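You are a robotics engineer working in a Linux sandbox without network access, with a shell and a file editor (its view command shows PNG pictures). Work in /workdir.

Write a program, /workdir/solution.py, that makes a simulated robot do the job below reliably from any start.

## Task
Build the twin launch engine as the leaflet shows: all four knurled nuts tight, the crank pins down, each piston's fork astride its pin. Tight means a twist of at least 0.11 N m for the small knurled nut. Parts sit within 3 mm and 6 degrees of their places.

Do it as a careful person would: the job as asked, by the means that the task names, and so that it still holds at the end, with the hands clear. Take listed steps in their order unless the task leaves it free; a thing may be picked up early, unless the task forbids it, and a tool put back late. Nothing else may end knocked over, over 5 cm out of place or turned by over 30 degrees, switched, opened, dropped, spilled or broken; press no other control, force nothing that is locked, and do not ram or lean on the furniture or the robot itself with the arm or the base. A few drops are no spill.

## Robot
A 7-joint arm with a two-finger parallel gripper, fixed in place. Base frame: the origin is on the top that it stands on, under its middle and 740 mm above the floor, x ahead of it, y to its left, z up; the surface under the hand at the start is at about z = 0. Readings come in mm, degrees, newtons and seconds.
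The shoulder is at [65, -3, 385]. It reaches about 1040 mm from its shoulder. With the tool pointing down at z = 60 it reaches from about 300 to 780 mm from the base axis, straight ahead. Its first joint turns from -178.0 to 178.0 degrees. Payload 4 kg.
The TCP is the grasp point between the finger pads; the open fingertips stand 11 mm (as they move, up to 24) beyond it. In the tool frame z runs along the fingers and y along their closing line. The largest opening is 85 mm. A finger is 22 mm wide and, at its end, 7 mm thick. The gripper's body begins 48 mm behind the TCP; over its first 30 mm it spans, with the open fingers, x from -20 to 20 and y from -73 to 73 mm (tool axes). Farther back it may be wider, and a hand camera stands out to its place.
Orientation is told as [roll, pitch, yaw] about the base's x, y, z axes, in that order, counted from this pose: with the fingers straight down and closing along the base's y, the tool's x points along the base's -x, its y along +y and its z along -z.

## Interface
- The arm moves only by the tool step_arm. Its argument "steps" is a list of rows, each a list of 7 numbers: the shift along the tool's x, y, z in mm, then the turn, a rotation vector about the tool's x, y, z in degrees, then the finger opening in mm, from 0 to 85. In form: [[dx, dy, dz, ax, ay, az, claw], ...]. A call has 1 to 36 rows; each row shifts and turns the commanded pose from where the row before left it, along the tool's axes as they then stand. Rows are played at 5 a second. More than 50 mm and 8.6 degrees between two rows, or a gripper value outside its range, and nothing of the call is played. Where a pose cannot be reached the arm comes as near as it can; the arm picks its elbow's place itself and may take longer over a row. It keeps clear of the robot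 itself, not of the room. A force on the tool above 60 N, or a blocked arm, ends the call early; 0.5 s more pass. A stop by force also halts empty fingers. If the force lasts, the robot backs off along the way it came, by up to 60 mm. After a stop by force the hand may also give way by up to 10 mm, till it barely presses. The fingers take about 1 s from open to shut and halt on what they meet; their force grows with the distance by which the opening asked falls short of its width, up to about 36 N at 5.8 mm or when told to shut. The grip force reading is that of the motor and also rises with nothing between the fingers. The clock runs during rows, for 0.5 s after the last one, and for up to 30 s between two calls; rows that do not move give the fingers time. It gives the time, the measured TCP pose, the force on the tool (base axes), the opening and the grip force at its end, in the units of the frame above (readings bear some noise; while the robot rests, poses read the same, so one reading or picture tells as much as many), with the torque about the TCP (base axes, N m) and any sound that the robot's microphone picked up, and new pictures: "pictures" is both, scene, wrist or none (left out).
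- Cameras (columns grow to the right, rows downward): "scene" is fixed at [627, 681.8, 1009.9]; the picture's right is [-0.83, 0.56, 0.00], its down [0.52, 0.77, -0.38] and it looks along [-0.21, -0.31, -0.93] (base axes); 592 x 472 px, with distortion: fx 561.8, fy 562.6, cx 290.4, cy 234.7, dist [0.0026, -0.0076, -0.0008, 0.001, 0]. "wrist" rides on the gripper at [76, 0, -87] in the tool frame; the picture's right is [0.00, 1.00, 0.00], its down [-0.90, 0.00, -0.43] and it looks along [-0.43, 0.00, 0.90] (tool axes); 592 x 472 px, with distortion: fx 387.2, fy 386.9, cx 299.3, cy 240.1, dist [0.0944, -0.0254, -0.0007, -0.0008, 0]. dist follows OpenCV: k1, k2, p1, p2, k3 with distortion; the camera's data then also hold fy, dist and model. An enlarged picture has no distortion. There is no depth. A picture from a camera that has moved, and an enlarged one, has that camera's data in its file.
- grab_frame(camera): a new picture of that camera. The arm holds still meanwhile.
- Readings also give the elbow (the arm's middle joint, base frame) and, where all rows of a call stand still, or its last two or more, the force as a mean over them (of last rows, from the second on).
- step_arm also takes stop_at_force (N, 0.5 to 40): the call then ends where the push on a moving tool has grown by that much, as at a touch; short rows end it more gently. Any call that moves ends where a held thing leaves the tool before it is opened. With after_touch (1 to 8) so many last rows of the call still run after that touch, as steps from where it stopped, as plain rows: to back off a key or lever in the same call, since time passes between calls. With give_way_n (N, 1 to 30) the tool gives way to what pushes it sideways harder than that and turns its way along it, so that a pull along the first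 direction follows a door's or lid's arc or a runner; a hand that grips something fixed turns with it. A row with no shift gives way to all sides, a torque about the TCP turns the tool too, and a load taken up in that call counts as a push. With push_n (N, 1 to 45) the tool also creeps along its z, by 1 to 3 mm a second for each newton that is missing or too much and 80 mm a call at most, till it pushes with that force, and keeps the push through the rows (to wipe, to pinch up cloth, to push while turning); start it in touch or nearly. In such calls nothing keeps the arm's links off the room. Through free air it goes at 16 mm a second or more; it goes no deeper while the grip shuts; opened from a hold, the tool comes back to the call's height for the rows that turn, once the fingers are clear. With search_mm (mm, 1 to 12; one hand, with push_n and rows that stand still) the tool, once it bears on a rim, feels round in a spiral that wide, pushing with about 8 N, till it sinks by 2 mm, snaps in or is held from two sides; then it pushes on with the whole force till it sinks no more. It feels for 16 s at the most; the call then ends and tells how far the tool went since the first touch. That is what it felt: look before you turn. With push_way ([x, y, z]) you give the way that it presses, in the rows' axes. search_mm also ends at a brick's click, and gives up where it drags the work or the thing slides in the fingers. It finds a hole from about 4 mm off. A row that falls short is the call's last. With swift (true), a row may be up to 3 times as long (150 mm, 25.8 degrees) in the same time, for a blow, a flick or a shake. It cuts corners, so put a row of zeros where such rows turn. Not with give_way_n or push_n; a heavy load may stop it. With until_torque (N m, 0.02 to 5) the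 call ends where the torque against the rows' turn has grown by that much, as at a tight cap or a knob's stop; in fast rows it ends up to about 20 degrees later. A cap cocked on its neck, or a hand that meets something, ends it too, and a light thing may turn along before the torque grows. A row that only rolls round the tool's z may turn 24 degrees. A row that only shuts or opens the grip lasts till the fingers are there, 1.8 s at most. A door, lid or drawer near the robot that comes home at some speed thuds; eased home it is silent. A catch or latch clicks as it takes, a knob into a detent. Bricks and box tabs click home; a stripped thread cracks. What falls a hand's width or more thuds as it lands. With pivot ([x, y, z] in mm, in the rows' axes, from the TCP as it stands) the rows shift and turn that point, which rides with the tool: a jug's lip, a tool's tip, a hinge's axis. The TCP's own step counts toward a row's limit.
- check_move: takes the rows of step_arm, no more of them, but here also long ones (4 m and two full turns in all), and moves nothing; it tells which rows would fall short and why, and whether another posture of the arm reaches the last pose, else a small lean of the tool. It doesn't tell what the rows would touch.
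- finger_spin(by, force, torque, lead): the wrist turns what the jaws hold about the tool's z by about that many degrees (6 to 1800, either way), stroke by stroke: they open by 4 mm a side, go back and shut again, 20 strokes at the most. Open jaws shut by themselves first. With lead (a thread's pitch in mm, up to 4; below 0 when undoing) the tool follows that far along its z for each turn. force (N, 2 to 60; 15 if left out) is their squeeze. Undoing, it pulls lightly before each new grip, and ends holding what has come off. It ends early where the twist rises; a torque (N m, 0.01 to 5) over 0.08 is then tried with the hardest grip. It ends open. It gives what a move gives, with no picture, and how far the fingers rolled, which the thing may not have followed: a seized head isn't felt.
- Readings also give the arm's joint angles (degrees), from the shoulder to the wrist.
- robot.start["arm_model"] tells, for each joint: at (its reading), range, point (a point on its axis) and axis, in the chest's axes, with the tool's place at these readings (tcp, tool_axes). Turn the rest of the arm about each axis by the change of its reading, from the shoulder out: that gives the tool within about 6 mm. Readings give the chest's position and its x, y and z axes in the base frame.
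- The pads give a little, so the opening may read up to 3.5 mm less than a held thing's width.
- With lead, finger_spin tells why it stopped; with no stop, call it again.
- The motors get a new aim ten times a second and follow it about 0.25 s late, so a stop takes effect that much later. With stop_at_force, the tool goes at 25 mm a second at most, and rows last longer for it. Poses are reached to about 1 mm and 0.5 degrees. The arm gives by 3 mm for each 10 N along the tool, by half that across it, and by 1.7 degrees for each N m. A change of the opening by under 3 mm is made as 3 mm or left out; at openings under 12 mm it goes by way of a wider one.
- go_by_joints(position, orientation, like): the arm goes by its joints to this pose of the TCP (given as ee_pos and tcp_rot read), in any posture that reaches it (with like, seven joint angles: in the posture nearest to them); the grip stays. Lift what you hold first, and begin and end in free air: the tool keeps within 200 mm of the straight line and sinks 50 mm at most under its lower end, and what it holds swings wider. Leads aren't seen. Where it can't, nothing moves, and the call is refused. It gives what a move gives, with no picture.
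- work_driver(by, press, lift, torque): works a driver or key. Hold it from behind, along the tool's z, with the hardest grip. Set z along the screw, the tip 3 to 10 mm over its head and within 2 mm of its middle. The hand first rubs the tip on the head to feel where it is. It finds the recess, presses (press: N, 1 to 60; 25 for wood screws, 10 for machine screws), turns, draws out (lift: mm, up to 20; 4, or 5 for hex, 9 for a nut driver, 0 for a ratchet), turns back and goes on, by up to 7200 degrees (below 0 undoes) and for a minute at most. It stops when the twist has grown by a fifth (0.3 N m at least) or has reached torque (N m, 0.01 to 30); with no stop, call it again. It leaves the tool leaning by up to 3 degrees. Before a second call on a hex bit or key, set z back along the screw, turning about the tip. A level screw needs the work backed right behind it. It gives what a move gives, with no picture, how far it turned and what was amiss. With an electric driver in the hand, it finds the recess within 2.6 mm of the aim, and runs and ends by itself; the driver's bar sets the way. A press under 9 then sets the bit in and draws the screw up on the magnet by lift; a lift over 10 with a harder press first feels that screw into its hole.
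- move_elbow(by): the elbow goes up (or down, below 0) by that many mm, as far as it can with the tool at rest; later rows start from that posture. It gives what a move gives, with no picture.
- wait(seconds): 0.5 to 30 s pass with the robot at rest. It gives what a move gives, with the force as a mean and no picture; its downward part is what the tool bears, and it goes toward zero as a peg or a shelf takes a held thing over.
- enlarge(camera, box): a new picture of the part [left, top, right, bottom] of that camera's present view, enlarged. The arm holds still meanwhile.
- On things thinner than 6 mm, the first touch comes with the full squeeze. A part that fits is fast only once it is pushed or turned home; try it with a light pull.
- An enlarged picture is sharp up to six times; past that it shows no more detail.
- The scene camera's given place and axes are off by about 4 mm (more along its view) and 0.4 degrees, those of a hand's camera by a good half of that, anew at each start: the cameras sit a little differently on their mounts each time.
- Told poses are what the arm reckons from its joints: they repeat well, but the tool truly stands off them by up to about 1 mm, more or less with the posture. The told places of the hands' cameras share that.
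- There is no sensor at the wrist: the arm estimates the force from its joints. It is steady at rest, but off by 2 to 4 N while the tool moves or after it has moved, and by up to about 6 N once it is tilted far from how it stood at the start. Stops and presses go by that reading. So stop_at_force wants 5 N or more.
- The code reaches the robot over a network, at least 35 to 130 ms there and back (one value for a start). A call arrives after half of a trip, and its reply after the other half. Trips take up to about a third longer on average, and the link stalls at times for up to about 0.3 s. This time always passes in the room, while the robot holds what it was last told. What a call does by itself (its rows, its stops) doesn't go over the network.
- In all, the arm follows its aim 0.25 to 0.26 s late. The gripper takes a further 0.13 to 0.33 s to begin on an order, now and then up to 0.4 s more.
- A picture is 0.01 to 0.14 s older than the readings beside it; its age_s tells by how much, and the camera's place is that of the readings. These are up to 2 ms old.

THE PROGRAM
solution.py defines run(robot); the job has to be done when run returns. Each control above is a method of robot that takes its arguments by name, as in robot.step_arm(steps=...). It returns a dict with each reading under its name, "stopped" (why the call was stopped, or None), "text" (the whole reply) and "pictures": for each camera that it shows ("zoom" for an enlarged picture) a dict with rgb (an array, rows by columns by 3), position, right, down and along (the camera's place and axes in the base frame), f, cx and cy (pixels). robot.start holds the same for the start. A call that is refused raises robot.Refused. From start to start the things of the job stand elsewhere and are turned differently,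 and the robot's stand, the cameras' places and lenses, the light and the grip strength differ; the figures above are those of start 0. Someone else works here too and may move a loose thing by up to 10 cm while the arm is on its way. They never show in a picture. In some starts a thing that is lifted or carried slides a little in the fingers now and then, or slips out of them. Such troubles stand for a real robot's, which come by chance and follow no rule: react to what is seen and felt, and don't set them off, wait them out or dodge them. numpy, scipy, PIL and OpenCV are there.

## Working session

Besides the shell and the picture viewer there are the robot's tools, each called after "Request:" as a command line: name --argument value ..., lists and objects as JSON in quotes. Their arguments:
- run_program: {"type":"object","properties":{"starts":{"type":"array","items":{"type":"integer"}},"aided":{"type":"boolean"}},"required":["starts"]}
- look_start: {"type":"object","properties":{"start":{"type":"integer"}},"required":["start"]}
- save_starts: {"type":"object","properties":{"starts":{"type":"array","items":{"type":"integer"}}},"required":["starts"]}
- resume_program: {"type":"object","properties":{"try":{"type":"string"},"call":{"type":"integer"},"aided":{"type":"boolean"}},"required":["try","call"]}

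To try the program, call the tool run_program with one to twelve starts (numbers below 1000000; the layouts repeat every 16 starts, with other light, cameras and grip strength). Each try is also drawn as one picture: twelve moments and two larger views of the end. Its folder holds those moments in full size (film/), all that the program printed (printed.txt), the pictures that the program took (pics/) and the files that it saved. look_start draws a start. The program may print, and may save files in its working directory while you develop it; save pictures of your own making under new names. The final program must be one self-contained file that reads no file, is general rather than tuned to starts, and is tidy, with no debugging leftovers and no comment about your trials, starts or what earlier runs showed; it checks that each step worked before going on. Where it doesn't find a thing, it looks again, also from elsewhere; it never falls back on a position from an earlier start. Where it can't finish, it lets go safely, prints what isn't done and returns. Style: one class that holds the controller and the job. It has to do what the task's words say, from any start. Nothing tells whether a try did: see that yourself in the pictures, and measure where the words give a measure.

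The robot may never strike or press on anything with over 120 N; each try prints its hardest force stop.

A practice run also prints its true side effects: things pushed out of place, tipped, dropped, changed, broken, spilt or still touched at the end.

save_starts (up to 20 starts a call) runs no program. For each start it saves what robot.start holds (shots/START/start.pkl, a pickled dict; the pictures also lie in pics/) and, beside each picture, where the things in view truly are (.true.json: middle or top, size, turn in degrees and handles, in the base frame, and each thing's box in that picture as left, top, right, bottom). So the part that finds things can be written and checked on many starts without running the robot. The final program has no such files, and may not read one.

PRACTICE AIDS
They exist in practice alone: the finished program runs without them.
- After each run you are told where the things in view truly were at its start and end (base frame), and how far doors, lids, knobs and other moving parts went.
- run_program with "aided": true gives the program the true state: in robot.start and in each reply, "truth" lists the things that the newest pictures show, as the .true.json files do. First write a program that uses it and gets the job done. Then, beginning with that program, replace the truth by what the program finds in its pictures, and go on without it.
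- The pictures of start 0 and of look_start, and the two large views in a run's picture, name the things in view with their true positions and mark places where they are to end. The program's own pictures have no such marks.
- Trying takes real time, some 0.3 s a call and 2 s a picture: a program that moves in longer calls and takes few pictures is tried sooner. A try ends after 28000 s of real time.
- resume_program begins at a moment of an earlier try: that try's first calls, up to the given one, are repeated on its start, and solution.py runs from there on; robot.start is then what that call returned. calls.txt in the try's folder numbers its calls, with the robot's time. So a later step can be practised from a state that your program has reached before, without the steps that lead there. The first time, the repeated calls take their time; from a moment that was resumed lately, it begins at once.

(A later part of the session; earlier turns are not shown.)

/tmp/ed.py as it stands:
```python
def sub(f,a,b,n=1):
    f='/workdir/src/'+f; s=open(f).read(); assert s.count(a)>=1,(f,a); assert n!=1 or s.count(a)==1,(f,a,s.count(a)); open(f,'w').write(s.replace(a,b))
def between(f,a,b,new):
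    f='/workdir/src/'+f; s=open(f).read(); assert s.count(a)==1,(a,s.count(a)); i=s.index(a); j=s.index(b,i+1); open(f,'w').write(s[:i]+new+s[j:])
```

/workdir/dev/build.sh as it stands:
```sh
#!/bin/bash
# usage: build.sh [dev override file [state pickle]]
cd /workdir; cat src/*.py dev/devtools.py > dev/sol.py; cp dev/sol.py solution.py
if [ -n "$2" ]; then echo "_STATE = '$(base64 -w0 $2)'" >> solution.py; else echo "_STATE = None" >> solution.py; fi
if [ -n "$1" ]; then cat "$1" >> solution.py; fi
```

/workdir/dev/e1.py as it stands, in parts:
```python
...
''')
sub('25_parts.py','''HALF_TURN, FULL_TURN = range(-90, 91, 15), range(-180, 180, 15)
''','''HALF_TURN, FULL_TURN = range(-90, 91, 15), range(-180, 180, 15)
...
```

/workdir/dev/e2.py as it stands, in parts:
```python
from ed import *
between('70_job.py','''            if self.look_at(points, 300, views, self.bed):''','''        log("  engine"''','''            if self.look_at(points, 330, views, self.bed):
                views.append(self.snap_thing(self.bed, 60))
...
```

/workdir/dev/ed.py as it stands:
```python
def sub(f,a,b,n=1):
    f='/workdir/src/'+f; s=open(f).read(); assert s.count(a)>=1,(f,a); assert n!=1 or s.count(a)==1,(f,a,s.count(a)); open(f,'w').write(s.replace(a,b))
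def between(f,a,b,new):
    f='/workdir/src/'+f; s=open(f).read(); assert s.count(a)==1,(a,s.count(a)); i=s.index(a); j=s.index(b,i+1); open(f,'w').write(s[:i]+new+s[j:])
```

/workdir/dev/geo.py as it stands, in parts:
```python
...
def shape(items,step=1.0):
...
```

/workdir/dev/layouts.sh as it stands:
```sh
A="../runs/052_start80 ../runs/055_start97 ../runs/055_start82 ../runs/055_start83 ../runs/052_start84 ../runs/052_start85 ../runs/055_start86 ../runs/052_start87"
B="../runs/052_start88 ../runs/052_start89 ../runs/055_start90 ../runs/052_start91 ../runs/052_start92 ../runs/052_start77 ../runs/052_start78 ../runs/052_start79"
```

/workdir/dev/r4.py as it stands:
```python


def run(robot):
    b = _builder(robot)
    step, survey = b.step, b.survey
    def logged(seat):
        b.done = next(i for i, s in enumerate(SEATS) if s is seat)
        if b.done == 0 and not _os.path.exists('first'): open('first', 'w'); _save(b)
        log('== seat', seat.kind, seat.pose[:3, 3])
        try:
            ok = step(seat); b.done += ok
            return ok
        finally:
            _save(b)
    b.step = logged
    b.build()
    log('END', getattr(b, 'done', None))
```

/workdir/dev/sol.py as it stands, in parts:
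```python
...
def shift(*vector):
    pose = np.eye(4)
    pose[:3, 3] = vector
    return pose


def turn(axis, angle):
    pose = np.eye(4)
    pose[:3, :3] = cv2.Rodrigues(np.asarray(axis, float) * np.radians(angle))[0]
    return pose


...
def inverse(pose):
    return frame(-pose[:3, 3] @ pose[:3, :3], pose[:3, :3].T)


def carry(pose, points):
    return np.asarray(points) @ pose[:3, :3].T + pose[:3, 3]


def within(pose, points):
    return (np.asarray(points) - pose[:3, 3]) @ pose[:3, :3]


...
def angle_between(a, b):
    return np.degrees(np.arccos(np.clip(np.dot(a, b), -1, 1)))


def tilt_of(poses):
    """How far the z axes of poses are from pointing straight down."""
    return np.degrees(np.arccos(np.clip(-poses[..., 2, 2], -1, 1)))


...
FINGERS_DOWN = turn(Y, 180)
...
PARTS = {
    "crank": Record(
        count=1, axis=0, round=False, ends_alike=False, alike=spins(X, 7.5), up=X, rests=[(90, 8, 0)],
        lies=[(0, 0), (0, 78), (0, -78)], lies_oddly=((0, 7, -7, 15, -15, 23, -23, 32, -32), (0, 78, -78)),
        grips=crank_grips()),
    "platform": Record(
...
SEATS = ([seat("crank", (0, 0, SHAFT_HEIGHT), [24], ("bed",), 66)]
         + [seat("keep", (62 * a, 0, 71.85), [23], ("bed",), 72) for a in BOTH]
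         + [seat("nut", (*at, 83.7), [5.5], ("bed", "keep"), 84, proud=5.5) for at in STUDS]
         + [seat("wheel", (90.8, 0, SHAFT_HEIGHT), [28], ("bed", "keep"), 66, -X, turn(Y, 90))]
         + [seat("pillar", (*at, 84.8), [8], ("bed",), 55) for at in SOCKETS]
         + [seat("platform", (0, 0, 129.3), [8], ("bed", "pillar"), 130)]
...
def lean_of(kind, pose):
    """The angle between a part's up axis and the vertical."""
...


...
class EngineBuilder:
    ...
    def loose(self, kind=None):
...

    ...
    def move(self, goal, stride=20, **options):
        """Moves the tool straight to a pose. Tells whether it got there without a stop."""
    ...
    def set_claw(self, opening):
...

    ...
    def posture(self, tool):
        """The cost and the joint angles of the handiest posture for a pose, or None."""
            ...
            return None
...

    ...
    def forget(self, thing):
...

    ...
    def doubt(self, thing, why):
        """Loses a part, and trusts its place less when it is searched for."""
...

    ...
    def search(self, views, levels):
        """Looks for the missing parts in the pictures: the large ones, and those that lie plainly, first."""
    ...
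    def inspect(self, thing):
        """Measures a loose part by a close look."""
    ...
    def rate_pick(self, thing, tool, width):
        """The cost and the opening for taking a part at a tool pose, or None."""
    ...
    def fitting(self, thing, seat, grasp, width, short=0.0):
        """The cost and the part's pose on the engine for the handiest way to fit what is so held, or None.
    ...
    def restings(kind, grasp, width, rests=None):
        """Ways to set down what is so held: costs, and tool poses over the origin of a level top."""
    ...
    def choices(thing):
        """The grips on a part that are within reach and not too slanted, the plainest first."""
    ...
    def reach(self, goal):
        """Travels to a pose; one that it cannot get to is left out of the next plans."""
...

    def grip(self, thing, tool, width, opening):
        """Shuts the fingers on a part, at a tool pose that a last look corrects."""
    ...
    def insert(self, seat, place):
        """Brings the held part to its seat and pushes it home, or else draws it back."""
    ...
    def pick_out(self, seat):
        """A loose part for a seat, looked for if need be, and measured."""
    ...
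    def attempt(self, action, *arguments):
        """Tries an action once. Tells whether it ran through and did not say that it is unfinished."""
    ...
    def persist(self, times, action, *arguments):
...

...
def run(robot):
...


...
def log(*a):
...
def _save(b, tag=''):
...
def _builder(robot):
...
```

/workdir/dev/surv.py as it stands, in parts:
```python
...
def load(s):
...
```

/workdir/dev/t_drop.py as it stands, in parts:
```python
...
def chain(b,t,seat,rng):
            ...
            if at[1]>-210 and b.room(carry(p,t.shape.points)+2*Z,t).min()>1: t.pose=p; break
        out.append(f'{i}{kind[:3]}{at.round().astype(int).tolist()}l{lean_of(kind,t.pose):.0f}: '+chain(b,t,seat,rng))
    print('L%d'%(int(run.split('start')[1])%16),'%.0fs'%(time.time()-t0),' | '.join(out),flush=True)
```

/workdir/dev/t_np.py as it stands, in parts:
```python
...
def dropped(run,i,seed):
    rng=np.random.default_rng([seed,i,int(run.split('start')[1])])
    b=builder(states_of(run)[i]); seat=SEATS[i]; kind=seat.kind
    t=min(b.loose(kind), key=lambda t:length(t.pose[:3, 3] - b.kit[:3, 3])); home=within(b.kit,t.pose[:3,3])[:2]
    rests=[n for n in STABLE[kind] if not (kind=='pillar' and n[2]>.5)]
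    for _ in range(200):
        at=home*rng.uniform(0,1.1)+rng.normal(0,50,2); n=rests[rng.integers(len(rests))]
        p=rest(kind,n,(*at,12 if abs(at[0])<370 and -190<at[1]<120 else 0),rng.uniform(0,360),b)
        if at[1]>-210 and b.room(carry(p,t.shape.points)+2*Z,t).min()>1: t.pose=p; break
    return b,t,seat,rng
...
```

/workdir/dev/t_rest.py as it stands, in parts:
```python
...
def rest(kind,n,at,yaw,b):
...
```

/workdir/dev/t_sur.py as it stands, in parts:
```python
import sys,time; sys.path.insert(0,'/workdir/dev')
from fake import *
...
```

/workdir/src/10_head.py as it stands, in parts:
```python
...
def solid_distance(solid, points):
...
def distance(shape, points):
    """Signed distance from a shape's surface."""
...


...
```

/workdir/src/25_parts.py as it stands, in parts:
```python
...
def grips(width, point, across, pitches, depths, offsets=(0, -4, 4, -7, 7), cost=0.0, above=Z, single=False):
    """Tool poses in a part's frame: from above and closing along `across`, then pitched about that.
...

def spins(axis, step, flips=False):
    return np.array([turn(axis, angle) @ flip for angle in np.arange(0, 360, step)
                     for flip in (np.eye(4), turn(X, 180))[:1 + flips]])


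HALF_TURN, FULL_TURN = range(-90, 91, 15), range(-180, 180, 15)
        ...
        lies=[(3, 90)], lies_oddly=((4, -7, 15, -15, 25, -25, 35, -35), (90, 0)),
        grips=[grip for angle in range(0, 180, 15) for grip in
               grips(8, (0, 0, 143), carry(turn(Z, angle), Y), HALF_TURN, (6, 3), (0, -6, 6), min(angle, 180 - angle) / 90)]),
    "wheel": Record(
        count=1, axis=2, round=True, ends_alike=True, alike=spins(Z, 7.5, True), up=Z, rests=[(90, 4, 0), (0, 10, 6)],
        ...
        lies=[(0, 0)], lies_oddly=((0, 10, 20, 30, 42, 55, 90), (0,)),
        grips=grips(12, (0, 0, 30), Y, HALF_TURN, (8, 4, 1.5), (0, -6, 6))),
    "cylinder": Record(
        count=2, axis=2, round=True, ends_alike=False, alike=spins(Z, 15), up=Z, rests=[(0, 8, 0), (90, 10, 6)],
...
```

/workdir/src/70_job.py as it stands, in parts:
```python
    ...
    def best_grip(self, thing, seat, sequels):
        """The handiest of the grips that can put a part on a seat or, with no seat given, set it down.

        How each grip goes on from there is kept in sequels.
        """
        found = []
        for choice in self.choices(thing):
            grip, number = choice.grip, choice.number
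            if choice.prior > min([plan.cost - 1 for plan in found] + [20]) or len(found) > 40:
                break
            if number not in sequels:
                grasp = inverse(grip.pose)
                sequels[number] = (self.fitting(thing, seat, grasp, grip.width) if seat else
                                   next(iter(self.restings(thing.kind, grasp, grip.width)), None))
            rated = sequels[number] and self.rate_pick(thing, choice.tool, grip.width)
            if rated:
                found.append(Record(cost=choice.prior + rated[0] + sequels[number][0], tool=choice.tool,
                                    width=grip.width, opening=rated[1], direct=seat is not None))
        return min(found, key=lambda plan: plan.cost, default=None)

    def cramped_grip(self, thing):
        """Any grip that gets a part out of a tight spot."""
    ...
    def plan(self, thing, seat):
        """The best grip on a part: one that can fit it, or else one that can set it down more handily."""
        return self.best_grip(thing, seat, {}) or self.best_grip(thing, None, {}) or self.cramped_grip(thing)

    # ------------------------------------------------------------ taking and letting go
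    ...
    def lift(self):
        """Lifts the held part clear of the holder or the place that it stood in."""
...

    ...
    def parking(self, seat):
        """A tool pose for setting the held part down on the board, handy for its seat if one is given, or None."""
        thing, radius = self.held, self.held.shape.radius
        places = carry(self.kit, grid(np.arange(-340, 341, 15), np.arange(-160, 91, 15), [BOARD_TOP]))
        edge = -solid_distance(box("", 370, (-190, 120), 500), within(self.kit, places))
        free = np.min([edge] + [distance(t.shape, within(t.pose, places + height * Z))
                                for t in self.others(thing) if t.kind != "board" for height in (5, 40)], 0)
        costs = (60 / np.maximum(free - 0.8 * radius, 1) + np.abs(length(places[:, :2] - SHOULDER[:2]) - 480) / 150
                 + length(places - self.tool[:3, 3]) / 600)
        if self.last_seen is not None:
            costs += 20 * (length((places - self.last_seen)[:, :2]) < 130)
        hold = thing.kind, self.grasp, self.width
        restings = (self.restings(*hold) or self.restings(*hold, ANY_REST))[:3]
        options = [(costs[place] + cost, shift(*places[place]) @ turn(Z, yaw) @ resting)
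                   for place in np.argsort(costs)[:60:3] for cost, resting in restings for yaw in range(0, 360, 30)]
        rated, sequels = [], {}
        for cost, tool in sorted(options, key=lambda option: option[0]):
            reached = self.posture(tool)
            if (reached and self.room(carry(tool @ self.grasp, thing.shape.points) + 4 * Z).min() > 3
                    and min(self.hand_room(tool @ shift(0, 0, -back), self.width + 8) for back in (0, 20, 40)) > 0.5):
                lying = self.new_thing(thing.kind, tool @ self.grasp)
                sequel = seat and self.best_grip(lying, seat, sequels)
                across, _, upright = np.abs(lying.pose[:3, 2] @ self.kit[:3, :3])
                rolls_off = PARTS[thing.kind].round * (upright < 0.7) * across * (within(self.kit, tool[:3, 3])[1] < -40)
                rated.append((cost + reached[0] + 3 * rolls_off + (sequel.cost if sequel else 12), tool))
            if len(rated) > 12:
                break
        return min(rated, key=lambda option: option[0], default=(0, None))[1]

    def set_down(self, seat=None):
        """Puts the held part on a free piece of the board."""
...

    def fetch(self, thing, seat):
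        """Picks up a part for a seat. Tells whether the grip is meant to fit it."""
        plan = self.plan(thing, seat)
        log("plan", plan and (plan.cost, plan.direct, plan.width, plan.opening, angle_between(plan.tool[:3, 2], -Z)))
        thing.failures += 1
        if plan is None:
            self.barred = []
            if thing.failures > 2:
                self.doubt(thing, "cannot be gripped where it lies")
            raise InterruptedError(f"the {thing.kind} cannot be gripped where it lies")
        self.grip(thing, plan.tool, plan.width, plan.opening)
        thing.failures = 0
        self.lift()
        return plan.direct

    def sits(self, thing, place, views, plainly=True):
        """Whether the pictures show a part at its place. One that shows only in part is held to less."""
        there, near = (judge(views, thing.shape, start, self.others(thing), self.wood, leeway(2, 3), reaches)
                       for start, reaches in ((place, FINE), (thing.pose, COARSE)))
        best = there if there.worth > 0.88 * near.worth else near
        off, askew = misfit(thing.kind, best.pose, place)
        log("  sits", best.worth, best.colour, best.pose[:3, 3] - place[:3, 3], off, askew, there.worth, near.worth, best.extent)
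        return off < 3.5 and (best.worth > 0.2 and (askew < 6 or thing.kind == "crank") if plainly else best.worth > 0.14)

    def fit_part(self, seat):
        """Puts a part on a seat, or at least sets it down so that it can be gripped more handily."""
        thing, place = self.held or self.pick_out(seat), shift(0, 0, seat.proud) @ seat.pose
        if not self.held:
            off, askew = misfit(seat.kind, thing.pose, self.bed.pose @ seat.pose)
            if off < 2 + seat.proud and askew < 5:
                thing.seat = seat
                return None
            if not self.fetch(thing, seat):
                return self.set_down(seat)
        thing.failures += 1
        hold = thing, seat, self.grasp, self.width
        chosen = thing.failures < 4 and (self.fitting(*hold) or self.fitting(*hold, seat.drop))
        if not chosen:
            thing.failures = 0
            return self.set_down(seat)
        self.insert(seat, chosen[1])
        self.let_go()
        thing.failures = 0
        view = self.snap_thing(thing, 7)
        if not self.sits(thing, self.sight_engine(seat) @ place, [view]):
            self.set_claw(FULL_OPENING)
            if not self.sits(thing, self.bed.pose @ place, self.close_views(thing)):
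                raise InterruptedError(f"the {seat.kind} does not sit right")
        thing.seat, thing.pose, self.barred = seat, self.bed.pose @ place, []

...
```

View /tmp/a.png

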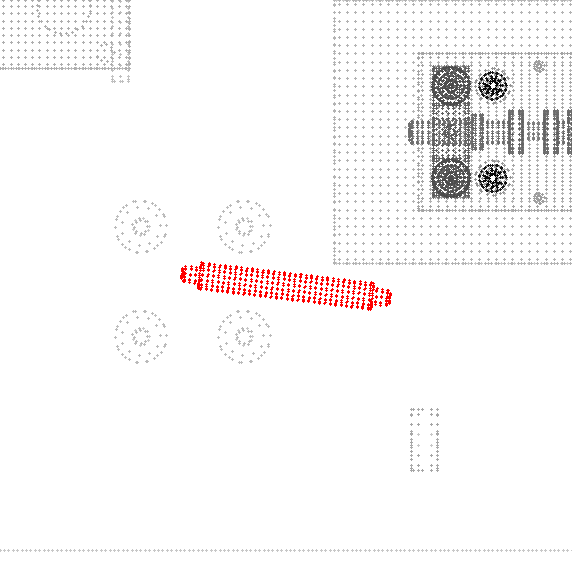

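```bash
cd /workdir/dev; export OMP_NUM_THREADS=1 OPENBLAS_NUM_THREADS=1; cat > /tmp/e5.py <<'E'
import sys; sys.path.insert(0,'/workdir/dev')
from ed import *
sub('25_parts.py','''def spins(''','''def piston_grips():
    """By the top of the tail rod; else, only to move it when it lies, anywhere along it."""
    found = []
    for angle in range(0, 180, 15):
        across = carry(turn(Z, angle), Y)
        found += grips(8, (0, 0, 143), across, HALF_TURN, (6, 3), (0, -6, 6), min(angle, 180 - angle) / 90)
        for width, height in ((8, 120), (19.9, 96), (7, 72), (7, 50)):
            found += grips(width, (0, 0, height), across, (-90, 90), (3,), (0,), 2)
    return found


def spins(''')
between('25_parts.py','''        grips=[grip for angle in range(0, 180, 15) for grip in''','''    "wheel": Record(''','''        grips=piston_grips()),
''')
sub('25_parts.py','''grips(12, (0, 0, 30), Y, HALF_TURN, (8, 4, 1.5), (0, -6, 6))),''','''grips(12, (0, 0, 30), Y, HALF_TURN, (8, 4, 1.5), (0, -6, 6))
        + [grip for z in (0, 8, 16) for grip in grips(12, (0, 0, z), Y, (-90, 90), (4, 1.5), (0,), 3)]),''')
E
python /tmp/e5.py; cd ..; dev/build.sh dev/r4.py; cd dev; . layouts.sh
nohup sh -c "python t_drop.py 0 0,2,5,7,11,12,14,16,18 $A" > /tmp/w1.txt 2>&1 &
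nohup sh -c "python t_drop.py 0 0,2,5,7,11,12,14,16,18 $B" > /tmp/w2.txt 2>&1 &
sleep 570; cat /tmp/w1.txt /tmp/w2.txt
```

```text
L0 155s 0cra[96, -143]l180: NOPLAN FAILED | 2kee[-97, -207]l0: pick0 fit0 | 5nut[-382, 90]l0: pick15 fit15 | 7whe[126, -111]l90: pick15 fit15 | 11pil[-137, -70]l90: pick0 park pick30 fit60 | 12pla[-256, 14]l90: NOPLAN FAILED | 14cyl[417, 21]l90: pick30 park pick30 fit60 | 16pis[254, 67]l180: NOPLAN FAILED | 18hea[258, -164]l135: pick0 park pick15 fit75
L1 158s 0cra[-17, -179]l90: pick3 fit0 | 2kee[-341, -119]l90: pick15 park pick0 fit0 | 5nut[-352, 54]l90: pick30 fit60 | 7whe[6, -128]l0: pick0 park pick60 fit31 | 11pil[-259, -166]l90: pick30 fit60 | 12pla[-299, 29]l90: NOPLAN FAILED | 14cyl[326, 54]l0: pick0 fit0 | 16pis[89, -92]l0: pick0 fit0 | 18hea[326, -127]l90: pick60 fit30
L2 176s 0cra[48, -200]l0: NOPLAN FAILED | 2kee[-185, 28]l148: pick28 park pick15 park pick0 fit0 | 5nut[-221, 180]l180: pick15 park pick15 fit75 | 7whe[142, -25]l90: pick0 fit0 | 11pil[-55, 113]l90: pick15 park pick30 fit60 | 12pla[-219, 4]l90: pick45 fit45 | 14cyl[152, -49]l40: pick28 fit15 | 16pis[190, -58]l89: pick1 park pick29 fit60 | 18hea[233, 30]l180: pick0 WAY-held park pick15 park pick30 fit60
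L3 78s 0cra[-11, -163]l0: NOPLAN FAILED | 2kee[-28, -160]l0: pick0 fit0 | 5nut[-245, -61]l0: pick0 fit0 | 7whe[128, -81]l90: pick15 fit15 | 11pil[-196, 23]l90: pick15 fit75 | 12pla[-260, 2]l90: NOPLAN FAILED | 14cyl[187, -80]l90: pick15 fit75 | 16pis[207, 107]l0: pick15 fit15 | 18hea[484, 14]l135: pick15 park pick45 fit45
```

```bash
cd /workdir/dev; cat /tmp/w2.txt | cut -c1-300; ps aux | grep t_drop | head -5 | cut -c1-200; nproc; uptime
```

```text
agent    12454  0.0  0.0   4320  2676 ?        S    03:04   0:00 grep t_drop
2
 03:04:48 up 12:02,  0 users,  load average: 2.05, 1.95, 1.68
```

```bash
cd /workdir/dev; export OMP_NUM_THREADS=1 OPENBLAS_NUM_THREADS=1; sleep 60; cat /tmp/w2.txt | cut -c1-500; pkill -f t_drop.py; sed -i "s/rests=\[n for n in STABLE\[kind\] if not (kind=='pillar' and n\[2\]>.5)\]/rests=[n for n in STABLE[kind] if not (kind in ('pillar','piston') and abs(n[2])>.5 or kind=='crank' and abs(n[0])>.5 or kind=='platform' and n[2]<.5)]/" t_drop.py t_np.py; sed -i "s/out.append(f'{i}{kind\[:3\]}/t1=time.time(); out.append(f'{i}{kind[:3]}/; s/+chain(b,t,seat,rng))/+chain(b,t,seat,rng)); out[-1]+=' %.0fs'%(time.time()-t1)/" t_drop.py; cat > t_prof.py <<'E'
from t_np import *
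import cProfile,pstats
b,t,seat,rng=dropped('../runs/052_start88',11,0)
pr=cProfile.Profile(); pr.enable(); print(chain(b,t,seat,rng)); pr.disable()
pstats.Stats(pr).sort_stats('cumtime').print_stats(22)
E
python t_prof.py | cut -c1-130 | head -36
```

```text
pick0 park pick30 fit60
         20092291 function calls (20092244 primitive calls) in 58.723 seconds

   Ordered by: cumulative time
   List reduced from 239 to 22 due to restriction <22>

   ncalls  tottime  percall  cumtime  percall filename:lineno(function)
        1    0.001    0.001   58.723   58.723 /workdir/dev/t_drop.py:18(chain)
       16    0.068    0.004   57.489    3.593 /workdir/dev/sol.py:1579(best_grip)
    18991    2.714    0.000   52.022    0.003 /workdir/dev/sol.py:1081(room)
    12699    0.129    0.000   49.222    0.004 /workdir/dev/sol.py:1096(hand_room)
      307    0.130    0.000   39.019    0.127 /workdir/dev/sol.py:1512(fitting)
   487588    8.417    0.000   37.069    0.000 /workdir/dev/sol.py:97(solid_distance)
        2    0.000    0.000   29.119   14.560 /workdir/dev/sol.py:1610(plan)
        1    0.005    0.005   28.585   28.585 /workdir/dev/sol.py:1683(parking)
  1226878   26.830    0.000   26.830    0.000 {method 'reduce' of 'numpy.ufunc' objects}
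     4120    0.019    0.000   18.560    0.005 /workdir/dev/sol.py:1489(rate_pick)
   292651    0.127    0.000   17.452    0.000 {method 'max' of 'numpy.ndarray' objects}
   768181    0.558    0.000   11.194    0.000 /workdir/dev/sol.py:60(length)
    40866    0.393    0.000   11.185    0.000 /workdir/dev/sol.py:107(distance)
     5551    0.050    0.000    8.253    0.001 /workdir/dev/sol.py:1108(posture)
   705978    5.913    0.000    5.985    0.000 /workdir/dev/sol.py:47(within)
     5889    0.124    0.000    4.659    0.001 /workdir/dev/sol.py:1100(arm_room)
     5558    0.005    0.000    4.484    0.001 {built-in method builtins.next}
     9983    0.019    0.000    4.435    0.000 /workdir/dev/sol.py:1112(<genexpr>)
     5626    1.112    0.000    3.811    0.001 /workdir/dev/sol.py:365(postures)
    58073    0.040    0.000    2.210    0.000 {method 'min' of 'numpy.ndarray' objects}
```

```bash
cd /workdir; cat src/10_head.py
```

```text
"""Builds the twin launch engine: finds each part with the cameras, plans a grip and fits it.

Lengths are in mm, angles in degrees, poses are 4 x 4 matrices in the robot's base frame.
"""
import itertools
from functools import lru_cache
from types import SimpleNamespace as Record

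import cv2
import numpy as np
from scipy import ndimage
from scipy.linalg import block_diag
from scipy.spatial.transform import Rotation

X, Y, Z = np.eye(3)
BOTH = (-1, 1)


# ---------------------------------------------------------------- poses

def shift(*vector):
    pose = np.eye(4)
    pose[:3, 3] = vector
    return pose


def turn(axis, angle):
    pose = np.eye(4)
    pose[:3, :3] = cv2.Rodrigues(np.asarray(axis, float) * np.radians(angle))[0]
    return pose


def frame(position, axes):
    pose = shift(*position)
    pose[:3, :3] = axes
    return pose


def inverse(pose):
    return frame(-pose[:3, 3] @ pose[:3, :3], pose[:3, :3].T)


def carry(pose, points):
    return np.asarray(points) @ pose[:3, :3].T + pose[:3, 3]


def within(pose, points):
    return (np.asarray(points) - pose[:3, 3]) @ pose[:3, :3]


def turn_vector(axes):
    return np.degrees(Rotation.from_matrix(axes).as_rotvec())


def nudged(pose, step):
    """The pose shifted by step[:3] and turned about its origin by step[3:] (radians)."""
    return frame(pose[:3, 3] + step[:3], cv2.Rodrigues(np.array(step[3:], float))[0] @ pose[:3, :3])


def length(vectors):
    return np.linalg.norm(vectors, axis=-1)


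def unit(vectors):
    return vectors / (length(vectors)[..., None] + 1e-12)


def angle_between(a, b):
    return np.degrees(np.arccos(np.clip(np.dot(a, b), -1, 1)))


def tilt_of(poses):
    """How far the z axes of poses are from pointing straight down."""
    return np.degrees(np.arccos(np.clip(-poses[..., 2, 2], -1, 1)))


def grid(*ranges):
    return np.stack(np.meshgrid(*ranges, indexing="ij"), -1).reshape(-1, len(ranges))


# ---------------------------------------------------------------- solids

def rod(colour, radius, low, high, at=(0, 0), axis=2, bevel=0.0):
    """A cylinder along one axis. The colour "hole" cuts; a bevel below 0 is a countersink."""
    axes = np.roll(np.eye(3), axis + 1, 0)
    return Record(colour=colour, round=True, bevel=bevel, pose=frame(axes @ [*at, (low + high) / 2], axes),
                  half=np.array([radius, radius, abs(high - low) / 2]))


def box(colour, x, y, z, pose=np.eye(4)):
    """A block. Each extent is a (low, high) pair or a half width."""
    ends = np.array([e if isinstance(e, tuple) else (-e, e) for e in (x, y, z)], float)
    return Record(colour=colour, round=False, bevel=0.0, pose=pose @ shift(*ends.mean(1)),
                  half=np.abs(ends[:, 1] - ends[:, 0]) / 2)


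def solid_distance(solid, points):
    local = np.abs(within(solid.pose, points))
    if solid.round:
        a, b = np.hypot(local[..., 0], local[..., 1]) - solid.half[0], local[..., 2] - solid.half[2]
        plain = np.hypot(np.maximum(a, 0), np.maximum(b, 0)) + np.minimum(np.maximum(a, b), 0)
        return np.maximum(plain, (a + b + solid.bevel) * 0.707) if solid.bevel > 0 else plain
    local -= solid.half
    return length(np.maximum(local, 0)) + np.minimum(local.max(-1), 0)


def distance(shape, points):
    """Signed distance from a shape's surface."""
    result = np.min([solid_distance(s, points) for s in shape.solids], 0)
    for hole in shape.holes:
        result = np.maximum(result, -solid_distance(hole, points))
    return result


def ray_span(solid, origins, ways, shrink):
    """Where rays enter and leave a solid; they miss where the first exceeds the second."""
    start, way = within(solid.pose, origins).T, (ways @ solid.pose[:3, :3]).T + 1e-9
    half = (solid.half - shrink)[:, None]
    a, b = (-half - start) / way, (half - start) / way
    low, high = np.minimum(a, b), np.maximum(a, b)
    if not solid.round:
        return low.max(0), high.min(0)
    square = way[0] ** 2 + way[1] ** 2
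    middle = -(start[0] * way[0] + start[1] * way[1]) / square
    root = np.sqrt(np.maximum(middle ** 2 - (start[0] ** 2 + start[1] ** 2 - half[0] ** 2) / square, 0))
    return np.maximum(low[2], middle - root), np.minimum(high[2], middle + root)


def hidden(shape, points, eye, swell=0.0):
    """Which points the shape hides from the eye."""
    ways = eye - points
    far = length(ways)
    ways = ways / far[:, None]
    result = np.zeros(len(points), bool)
    low, high = ray_span(shape.bounds, points, ways, -swell - 0.1)
    near = np.flatnonzero(np.minimum(high, far) > np.maximum(low, 0))
    if len(near):
        points, ways, far = points[near], ways[near], far[near]
        gaps = [ray_span(h, points, ways, swell - 0.15) for h in shape.holes]
        for solid in shape.solids:
            low, high = ray_span(solid, points, ways, 0.1 + solid.bevel / 2 - swell)
            low, high = np.maximum(low, 0), np.minimum(high, far)
            hit = high > low + 0.05
            for enter, leave in gaps:
                hit &= (enter > low + 0.9) | (leave < high - 0.9)
            result[near] |= hit
    return result


def spread(half, step):
    count = max(1, round(2 * half / step))
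    return ((np.arange(count) + 0.5) / count * 2 - 1) * half


def ring(radius, step):
    angles = np.linspace(0.05, 2 * np.pi + 0.05, max(8, int(2 * np.pi * radius / step)), endpoint=False)
    return np.c_[np.cos(angles), np.sin(angles), 0 * angles]


def solid_edges(solid, step):
    """Points on a solid's sharp edges, and the edges' directions."""
    half, bevel, found = solid.half, solid.bevel, []
    if solid.round:
        rims = {(half[0] - bevel, half[2]), (half[0], half[2] - abs(bevel))}
        for (radius, height), side in itertools.product(sorted(rims), BOTH):
            out = ring(radius, step)
            found.append((out * radius + side * height * Z, np.cross(Z, out)))
    else:
        for axis, a, b in itertools.product(range(3), BOTH, BOTH):
            points = np.roll(grid(spread(half[axis], step) / half[axis], [a], [b]), axis, 1) * half
            found.append((points, np.tile(np.eye(3)[axis], (len(points), 1))))
    points, ways = map(np.vstack, zip(*found))
    return carry(solid.pose, points), ways @ solid.pose[:3, :3].T


def solid_skin(solid, step):
    """Points spread over a solid's faces."""
    half = solid.half
    if solid.round:
        found = [ring(half[0], step) * half[0] + z * Z for z in spread(half[2], step)]
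        found += [ring(r, step) * r + side * half[2] * Z for side in BOTH
                  for r in spread(half[0] / 2, step) + half[0] / 2]
    else:
        found = [grid(*[[-h, h] if i == axis else spread(h, step) for i, h in enumerate(half)])
                 for axis in range(3)]
    return carry(solid.pose, np.vstack(found))


def make_shape(items, step=1.0):
    """A body of solids and holes, with the samples that sight and clearance checks need."""
    shape = Record(solids=[s for s in items if s.colour != "hole"],
                   holes=[s for s in items if s.colour == "hole"], step=step)
    points, ways = map(np.vstack, zip(*[solid_edges(s, step) for s in items]))
    keep = distance(shape, points) > -0.12
    keep &= np.min([solid_distance(s, points) for s in shape.solids], 0) < 0.12
    keep &= distance(shape, points) < 0.12
    shape.edges, shape.ways = points[keep], ways[keep]
    shape.flanks = np.array([[*carry(s.pose, z * Z), *(side * s.pose[:3, 2]), s.half[0]]
                             for s in shape.solids if s.round for side in BOTH
                             for z in spread(s.half[2] - s.bevel, step)]).reshape(-1, 7)
    skins = [solid_skin(s, 2.5 * step) for s in shape.solids]
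    colours = np.concatenate([[s.colour] * len(p) for s, p in zip(shape.solids, skins)])
    keep = np.abs(distance(shape, np.vstack(skins))) < 0.1
    shape.skin, shape.colours = np.vstack(skins)[keep], colours[keep]
    shape.normals = unit(np.transpose([distance(shape, shape.skin + way) - distance(shape, shape.skin - way)
                                       for way in 0.1 * np.eye(3)]))
    shape.points = np.vstack([shape.skin, shape.edges[::2]])
    shape.bounds = box("", *zip(shape.edges.min(0), shape.edges.max(0)))
    shape.middle = shape.bounds.pose[:3, 3]
    shape.radius = length(shape.edges - shape.middle).max()
    return shape


def outline(shape, eyes, every=1):
    """Edge and contour points, their directions and whether they show, for each of the eyes."""
    eyes = np.reshape(eyes, (-1, 1, 3))
    flanks = shape.flanks[::every | 1]
    centre, axis, radius = flanks[:, :3], flanks[:, 3:6], flanks[:, 6:]
    away = eyes - centre
    away -= axis * (away * axis).sum(-1, keepdims=True)
    sine = np.minimum(radius / (length(away)[..., None] + 1e-9), 1)
    away = unit(away)
    contour = centre + radius * (sine * away + np.sqrt(1 - sine ** 2) * np.cross(axis, away))
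    edges = shape.edges[::every | 1]
    points = np.concatenate([np.broadcast_to(edges, (len(eyes), *edges.shape)), contour], 1)
    shows = ~hidden(shape, points.reshape(-1, 3), np.repeat(eyes[:, 0], points.shape[1], 0))
    shows = shows.reshape(points.shape[:2])
    shows[:, len(edges):] &= sine[..., 0] < 0.9
    return points, np.vstack([shape.ways[::every | 1], axis]), shows
```

```bash
cd /workdir/dev; export OMP_NUM_THREADS=1 OPENBLAS_NUM_THREADS=1; cat > /tmp/e6.py <<'E'
import sys; sys.path.insert(0,'/workdir/dev')
from ed import *
between('10_head.py','def solid_distance(','def distance(','''def solid_distance(solid, points):
    axes = solid.pose[:3, :3].T
    local = np.abs(axes @ points.T - axes @ solid.pose[:3, 3:])
    if solid.round:
        beyond = np.array([np.sqrt(local[0] ** 2 + local[1] ** 2) - solid.half[0], local[2] - solid.half[2]])
    else:
        beyond = local - solid.half[:, None]
    plain = np.sqrt((np.maximum(beyond, 0) ** 2).sum(0)) + np.minimum(beyond.max(0), 0)
    return np.maximum(plain, (beyond.sum(0) + solid.bevel) * 0.707) if solid.bevel > 0 else plain


''')
sub('10_head.py','    return np.linalg.norm(vectors, axis=-1)\n','    return np.sqrt(np.einsum("...i,...i", vectors, vectors))\n')
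E
python /tmp/e6.py; cd ..; dev/build.sh dev/r4.py; cd dev; python t_prof.py | cut -c1-130 | head -20; grep -n "length(" ../src/*.py | grep -v "def " | wc -l
```

```text
pick0 park pick30 fit60
         18579899 function calls (18579852 primitive calls) in 35.061 seconds

   Ordered by: cumulative time
   List reduced from 241 to 22 due to restriction <22>

   ncalls  tottime  percall  cumtime  percall filename:lineno(function)
        1    0.001    0.001   35.061   35.061 /workdir/dev/t_drop.py:18(chain)
       16    0.065    0.004   34.112    2.132 /workdir/dev/sol.py:1580(best_grip)
    18991    2.649    0.000   28.489    0.002 /workdir/dev/sol.py:1082(room)
    12699    0.106    0.000   25.820    0.002 /workdir/dev/sol.py:1097(hand_room)
      307    0.105    0.000   23.264    0.076 /workdir/dev/sol.py:1513(fitting)
        2    0.000    0.000   17.314    8.657 /workdir/dev/sol.py:1611(plan)
        1    0.005    0.005   16.963   16.963 /workdir/dev/sol.py:1684(parking)
   487588   11.133    0.000   13.806    0.000 /workdir/dev/sol.py:97(solid_distance)
     4120    0.018    0.000   10.850    0.003 /workdir/dev/sol.py:1490(rate_pick)
    40866    0.374    0.000    8.216    0.000 /workdir/dev/sol.py:108(distance)
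     5551    0.039    0.000    8.183    0.001 /workdir/dev/sol.py:1109(posture)
  1193533    5.346    0.000    5.346    0.000 {method 'reduce' of 'numpy.ufunc' objects}
     5889    0.120    0.000    4.536    0.001 /workdir/dev/sol.py:1101(arm_room)
34
```

```bash
cd /workdir/dev; export OMP_NUM_THREADS=1 OPENBLAS_NUM_THREADS=1; . layouts.sh
nohup sh -c "python t_drop.py 0 0,2,5,7,12,14,16,18 $A" > /tmp/w1.txt 2>&1 &
nohup sh -c "python t_drop.py 0 0,2,5,7,12,14,16,18 $B" > /tmp/w2.txt 2>&1 &
sleep 575; cat /tmp/w1.txt /tmp/w2.txt | tr '|' '\n' | grep -E "^L|FAILED|WAY|PARK|[0-9]{3}s" | cut -c1-150
```

```text
L0 74s 0cra[-7, -107]l90: pick3 fit0 1s 
L1 88s 0cra[-17, -179]l90: pick3 fit0 0s 
L2 71s 0cra[-19, -151]l90: pick0 fit0 0s 
 18hea[233, 30]l180: pick0 WAY-held park pick15 park pick30 fit60 33s
L3 44s 0cra[-11, -163]l90: pick1 fit0 0s 
L4 59s 0cra[-9, -167]l90: pick1 fit0 0s 
 5nut[-192, -67]l0: NOPLAN FAILED 30s 
 12pla[-345, 6]l0: NOPLAN FAILED 0s 
L5 36s 0cra[-16, -166]l90: pick0 fit0 0s 
 16pis[342, 65]l89: pick32 WAY-held PARK pick21 fit75 14s 
L6 98s 0cra[11, -151]l90: pick1 fit0 1s 
L8 338s 0cra[-20, -102]l90: pick12 fit12 1s 
 7whe[22, 110]l0: pick0 park pick0 park pick0 park pick0 park pick0 park pick0 park FAILED 275s 
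 16pis[253, 100]l86: pick60 WAY-held PARK pick59 fit30 10s 
L9 23s 0cra[18, -161]l90: pick1 fit0 1s 
 12pla[-176, 70]l0: NOPLAN FAILED 7s 
L10 58s 0cra[48, -100]l90: pick1 fit0 1s 
L11 87s 0cra[57, -84]l90: pick12 fit14 1s 
 18hea[271, -80]l180: pick0 WAY-held park pick15 park pick30 fit60 42s
```

```bash
cd /workdir; cat > dev/slips.py <<'E'
import glob,re,sys
for f in sorted(glob.glob('/workdir/runs/0[2-9]*_start*/log.txt')):
    L=open(f,errors='ignore').read().split('\n'); run=f.split('/')[-2]
    if run[:3]<sys.argv[1] or not L[0].split('|')[0].isdigit() or int(L[0].split('|')[0])>100: continue
    for i,l in enumerate(L):
        m=re.search(r'slip \S+ \S+ (\[.*\])',l)
        if m and i+1<len(L):
            k=re.search(r'the (\w+) slipped',L[i+1]); k=k and k.group(1)
            if any('slip ' in x for x in L[max(0,i-14):i]) and k=='nut' and '101' in run: continue
            found=next((x for x in L[i:i+40] if f'found {k}' in x),''); 
            print(run,k,m.group(1),'->',re.sub(r'.*found \w+ ','',found)[:34])
E
python dev/slips.py 030
```

```text
034_start16 crank [1.45 2.34 117.5] -> 
034_start27 nut [-314.0 -172.2 128.2] -> [-314.5 -171.1 19.21] 1.32 0.64 0.
034_start27 piston [195.8 48.9 26.8] -> [195.5 49.4 86.3] 0.08 0.48 0.85
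034_start30 crank [-0.47 -3.33 133.1] -> [19.84 -8.16 62.6] 108.46 0.32 0.5
036_start37 crank [-13.07 -139.0 133.1] -> [1.18 -140.6 30.8] 89.87 0.45 0.87
036_start38 keep [-344.4 -66.0 38.3] -> [-344.5 -66.2 18.96] 4.56 0.60 0.4
036_start45 cylinder [239.2 14.18 123.1] -> [241.3 10.62 37.5] 0.08 0.60 0.87
036_start45 cylinder [157.3 10.59 125.0] -> [162.1 5.47 37.5] 0.06 0.61 0.80
036_start45 head [197.3 106.0 126.6] -> [198.5 108.3 22.0] 0.38 0.56 0.79
039_start58 head [382.2 -99.1 171.8] -> [391.5 -97.2 11.01] 0.48 0.55 0.92
039_start60 pillar [-156.1 -43.6 83.4] -> [-155.8 -43.3 61.2] 0.19 0.50 1.00
039_start60 platform [-261.6 57.0 167.9] -> [-261.5 56.5 24.5] 0.22 0.64 0.93
039_start60 head [147.6 -62.3 25.1] -> [148.1 -63.6 22.3] 0.28 0.49 0.84
047_start67 cylinder [302.7 -137.8 113.1] -> [305.1 -137.3 37.2] 0.12 0.56 0.97
047_start67 cylinder [305.3 -137.5 133.0] -> [304.8 -137.9 37.1] 0.02 0.62 0.95
047_start67 head [98.0 -28.1 251.8] -> [-23.6 -0.34 183.7] 0.35 0.43 0.86
047_start74 platform [-262.0 57.8 44.9] -> [-262.4 57.1 24.4] 0.03 0.77 0.99
047_start74 piston [193.0 48.9 36.0] -> [194.8 49.4 86.9] 0.26 0.57 0.74
052_start77 piston [189.8 -22.4 265.3] -> [164.3 60.5 22.3] 88.31 0.42 0.81
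052_start81 keep [-266.3 -76.0 130.4] -> [-265.3 -75.3 20.9] 0.59 0.48 0.91
052_start81 pillar [-156.8 -43.1 163.9] -> [-155.8 -42.8 61.4] 0.28 0.58 1.00
052_start89 platform [-140.8 19.27 159.0] -> [-156.2 23.5 16.75] 0.14 0.68 0.95
052_start89 platform [275.6 -70.4 162.3] -> [278.4 -72.5 16.79] 0.34 0.71 0.99
052_start89 cylinder [267.8 -28.6 136.0] -> [259.4 -57.1 30.7] 90.22 0.59 0.91
052_start92 pillar [-202.2 -91.2 202.1] -> [-203.5 -92.6 61.4] 0.18 0.58 1.00
055_start101 nut [62.2 20.3 101.7] -> [61.7 21.2 84.7] 0.90 0.59 0.96
055_start93 pillar [-118.2 -59.3 166.8] -> [-89.4 -73.7 19.04] 89.84 0.53 1.0
055_start93 pillar [257.4 -107.4 43.0] -> 
055_start95 keep [-375.2 -171.2 215.2] -> [-371.9 -170.6 17.57] 20.05 0.56 0
055_start95 pillar [-155.6 -93.4 153.6] -> [-361.2 -221.7 12.66] 84.77 0.31 1
055_start95 pillar [-203.7 -43.1 137.5] -> [-173.6 -94.3 18.09] 89.45 0.46 1.
055_start96 nut [-243.1 -24.8 36.1] -> [-239.3 -23.9 17.97] 0.15 0.66 0.8
055_start96 nut [-364.5 -122.2 111.4] -> [-366.0 -115.1 18.06] 0.52 0.67 0.
055_start96 pillar [-203.6 -42.5 82.0] -> [-202.3 -42.5 60.6] 0.34 0.57 1.00
055_start96 head [350.5 -173.0 170.9] -> [348.8 -174.3 22.1] 0.45 0.53 0.83
```

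```bash
cd /workdir/dev; export OMP_NUM_THREADS=1 OPENBLAS_NUM_THREADS=1; cat /tmp/w1.txt /tmp/w2.txt | tr '|' '\n' | grep -E "^L|FAILED|WAY|PARK|[0-9]{3}s" | cut -c1-150 | grep -v 0cra; pkill -f t_drop.py; cat > t_wh.py <<'E'
from t_np import *
b,t,seat,rng=dropped('../runs/052_start88',7,0)
rows={}
for n,g in enumerate(PARTS['wheel'].grips):
    f=b.fitting(t,seat,inverse(g.pose),g.width); r=b.restings('wheel',inverse(g.pose),g.width)
    rows.setdefault(n//10*15-90,[]).append((f is not None, r and round(r[0][0],1)))
for p,v in rows.items(): print(p,sum(x for x,_ in v),[y for _,y in v][:5])
t.pose=rest('wheel',Z,(250,-100,12),0,b)
seen={}
for c in b.choices(t):
    k=(c.number//10*15-90,round(tilt_of(c.tool)))
    if seen.get(k,0)<1: seen[k]=seen.get(k,0)+bool(b.rate_pick(t,c.tool,c.grip.width))
print(seen)
E
python t_wh.py
```

```text
 18hea[233, 30]l180: pick0 WAY-held park pick15 park pick30 fit60 33s
 5nut[-192, -67]l0: NOPLAN FAILED 30s 
 12pla[-345, 6]l0: NOPLAN FAILED 0s 
 16pis[342, 65]l89: pick32 WAY-held PARK pick21 fit75 14s 
 7whe[22, 110]l0: pick0 park pick0 park pick0 park pick0 park pick0 park pick0 park FAILED 275s 
 16pis[253, 100]l86: pick60 WAY-held PARK pick59 fit30 10s 
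 12pla[-176, 70]l0: NOPLAN FAILED 7s 
 18hea[271, -80]l180: pick0 WAY-held park pick15 park pick30 fit60 42s
 12pla[-74, 99]l0: NOPLAN FAILED 8s 
-90 10 [np.float64(0.0), np.float64(0.0), np.float64(0.0), np.float64(0.0), np.float64(0.0)]
-75 10 [np.float64(0.2), np.float64(0.2), np.float64(0.2), np.float64(0.2), np.float64(0.2)]
-60 10 [np.float64(0.5), np.float64(0.5), np.float64(0.5), np.float64(0.5), np.float64(0.5)]
-45 5 [np.float64(0.8), np.float64(0.8), np.float64(0.8), np.float64(0.8), np.float64(0.8)]
-30 0 [np.float64(1.0), np.float64(1.0), np.float64(1.0), np.float64(1.0), np.float64(1.0)]
-15 0 [np.float64(6.2), np.float64(6.2), np.float64(6.2), np.float64(6.2), np.float64(6.6)]
0 0 [np.float64(6.0), np.float64(6.0), np.float64(6.0), np.float64(6.0), np.float64(6.0)]
15 0 [np.float64(6.2), np.float64(6.2), np.float64(6.2), np.float64(6.6), np.float64(6.2)]
30 0 [np.float64(6.9), np.float64(7.7), np.float64(6.5), np.float64(8.3), np.float64(6.5)]
45 0 [np.float64(0.8), np.float64(0.8), np.float64(0.8), np.float64(0.8), np.float64(0.8)]
60 10 [np.float64(0.5), np.float64(0.5), np.float64(0.5), np.float64(0.5), np.float64(0.5)]
75 10 [np.float64(0.3), np.float64(0.3), np.float64(0.3), np.float64(0.3), np.float64(0.3)]
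90 10 [np.float64(0.0), np.float64(0.0), np.float64(0.0), np.float64(0.0), np.float64(0.0)]
{(np.int64(0), 0): 1, (np.int64(-15), 15): 1, (np.int64(15), 15): 1, (np.int64(-30), 30): 1, (np.int64(30), 30): 1, (np.int64(-45), 45): 1, (np.int64(45), 45): 1, (np.int64(-60), 60): 0, (np.int64(60), 60): 1}
```

```bash
cd /workdir/dev; export OMP_NUM_THREADS=1 OPENBLAS_NUM_THREADS=1; cat > /tmp/e7.py <<'E'
import sys; sys.path.insert(0,'/workdir/dev')
from ed import *
between('70_job.py','''            if choice.prior > min([plan.cost - 1''','''        return min(found, key=lambda plan: plan.cost, default=None)''','''            if choice.prior > min([plan.cost - 1 for plan in found] + [20]):
                break
            if number not in sequels:
                grasp = inverse(grip.pose)
                sequels[number] = (self.fitting(thing, seat, grasp, grip.width) if seat else
                                   next(iter(self.restings(thing.kind, grasp, grip.width)), None))
            least = sequels[number] and choice.prior + sequels[number][0]
            if sequels[number] and sum(plan.least < least + 0.5 for plan in found) < 40:
                rated = self.rate_pick(thing, choice.tool, grip.width)
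                if rated:
                    found.append(Record(least=least, cost=least + rated[0], tool=choice.tool, width=grip.width,
                                        opening=rated[1], direct=seat is not None))
''')
between('70_job.py','''    def fetch(self, thing, seat):''','''    def sits(''','''    def in_the_way(self, thing):
        """The nearest loose part, if one is near enough to keep the hand from a part; else None."""
        points = carry(thing.pose, thing.shape.points)
        gaps = [(distance(t.shape, within(t.pose, points)).min(), t) for t in self.loose() if t is not thing]
        gap, nearest = min(gaps, key=lambda pair: pair[0], default=(np.inf, None))
        return nearest if gap < 40 else None

    def fetch(self, thing, seat):
        """Picks up a part for a seat, or else a part that is in its way. Tells whether the grip is meant to fit it."""
        plan = self.plan(thing, seat)
        log("plan", plan and (plan.cost, plan.direct, plan.width, plan.opening, angle_between(plan.tool[:3, 2], -Z)))
        thing.failures += 1
        other = plan is None and thing.failures > 1 and self.in_the_way(thing)
        if other:
            self.inspect(other)
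            plan = self.plan(other, None)
            thing = other if plan else thing
        if plan is None:
            self.barred = []
            if thing.failures > 2:
                self.doubt(thing, "cannot be gripped where it lies")
            raise InterruptedError(f"the {thing.kind} cannot be gripped where it lies")
        self.grip(thing, plan.tool, plan.width, plan.opening)
        thing.failures = 0
        self.lift()
        return plan.direct

''')
sub('70_job.py','''        """The best grip on a part: one that can fit it, or else one that can set it down more handily."""
        return self.best_grip(thing, seat, {}) or self.best_grip(thing, None, {}) or self.cramped_grip(thing)
''','''        """The best grip on a part: one that can fit it on the seat, or else one that can set it down more handily."""
        return seat and self.best_grip(thing, seat, {}) or self.best_grip(thing, None, {}) or self.cramped_grip(thing)
''')
sub('70_job.py','''            if not self.fetch(thing, seat):
                return self.set_down(seat)
        thing.failures += 1
''','''            if not self.fetch(thing, seat):
                return self.set_down(seat)
        if thing.kind != seat.kind:
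            return self.set_down()
        thing.failures += 1
''')
sub('70_job.py','''                sequel = seat and self.best_grip(lying, seat, sequels)
''','''                sequel = seat and seat.kind == thing.kind and self.best_grip(lying, seat, sequels)
''')
E
python /tmp/e7.py; cd ..; dev/build.sh dev/r4.py; cd dev; cat > /tmp/q.py <<'E'
import sys; sys.path.insert(0,'/workdir/dev')
from t_np import *
for run,i in (('052_start88',7),('055_start97',7),('052_start77',7)):
    b,t,seat,rng=dropped('../runs/'+run,i,0); t0=time.time(); print(run,lean_of(t.kind,t.pose),chain(b,t,seat,rng),time.time()-t0)
E
python /tmp/q.py; sed -n '/def fit_part/,/def step/p' ../src/70_job.py
```

```text
052_start88 0.0963169909666135 pick30 park pick15 fit15 30.43293261528015
055_start97 0.021439006268877847 pick30 WAY-held park pick0 fit0 11.553232431411743
052_start77 89.91948613717497 pick0 fit0 0.8096070289611816
    def fit_part(self, seat):
        """Puts a part on a seat, or at least sets it down so that it can be gripped more handily."""
        thing, place = self.held or self.pick_out(seat), shift(0, 0, seat.proud) @ seat.pose
        if not self.held:
            off, askew = misfit(seat.kind, thing.pose, self.bed.pose @ seat.pose)
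            if off < 2 + seat.proud and askew < 5:
                thing.seat = seat
                return None
            if not self.fetch(thing, seat):
                return self.set_down(seat)
        if thing.kind != seat.kind:
            return self.set_down()
        thing.failures += 1
        hold = thing, seat, self.grasp, self.width
        chosen = thing.failures < 4 and (self.fitting(*hold) or self.fitting(*hold, seat.drop))
        if not chosen:
            thing.failures = 0
            return self.set_down(seat)
        self.insert(seat, chosen[1])
        self.let_go()
        thing.failures = 0
        view = self.snap_thing(thing, 7)
        if not self.sits(thing, self.sight_engine(seat) @ place, [view]):
            self.set_claw(FULL_OPENING)
            if not self.sits(thing, self.bed.pose @ place, self.close_views(thing)):
                raise InterruptedError(f"the {seat.kind} does not sit right")
        thing.seat, thing.pose, self.barred = seat, self.bed.pose @ place, []

    def step(self, seat):
```

```bash
cd /workdir; python - <<'E'
import pickle,glob
for f in sorted(glob.glob('runs/055_start97/state_*.pkl'))[:9]: print(f,pickle.load(open(f,'rb'))['done'])
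E
cat > dev/r_stage.py <<'E'


def run(robot):
    b = _builder(robot); seat = SEATS[b.done]
    t = b.pick_out(seat); b.fetch(t, seat)
    goals = [b.kit @ shift(-180, -68, 100) @ turn(Z, yaw) @ FINGERS_DOWN for yaw in (0, 90, 180, 270)]
    goal = min((g for g in goals if b.posture(g)), key=lambda g: b.posture(g)[0])
    b.reach(shift(0, 0, 60) @ goal); b.move(goal, 4, stop_at_force=6)
    b.held = None; b.set_claw(21); b.move(shift(0, 0, 60) @ goal, 4); b.forget(t); b.last_seen = goal[:3, 3]
    for seat in SEATS[b.done:b.done + 6]:
        for k in range(12):
            log('== seat', seat.kind, seat.pose[:3, 3]); ok = b.attempt(b.step, seat); b.done += ok; _save(b)
            if ok: break
        else: break
    b.persist(2, b.stand_back)
    log('END', b.done)
E
```

```text
runs/055_start97/state_0051.pkl 0
runs/055_start97/state_0095.pkl 1
runs/055_start97/state_0133.pkl 2
runs/055_start97/state_0171.pkl 3
runs/055_start97/state_0241.pkl 4
runs/055_start97/state_0318.pkl 5
runs/055_start97/state_0389.pkl 6
runs/055_start97/state_0460.pkl 7
runs/055_start97/state_0503.pkl 8
```

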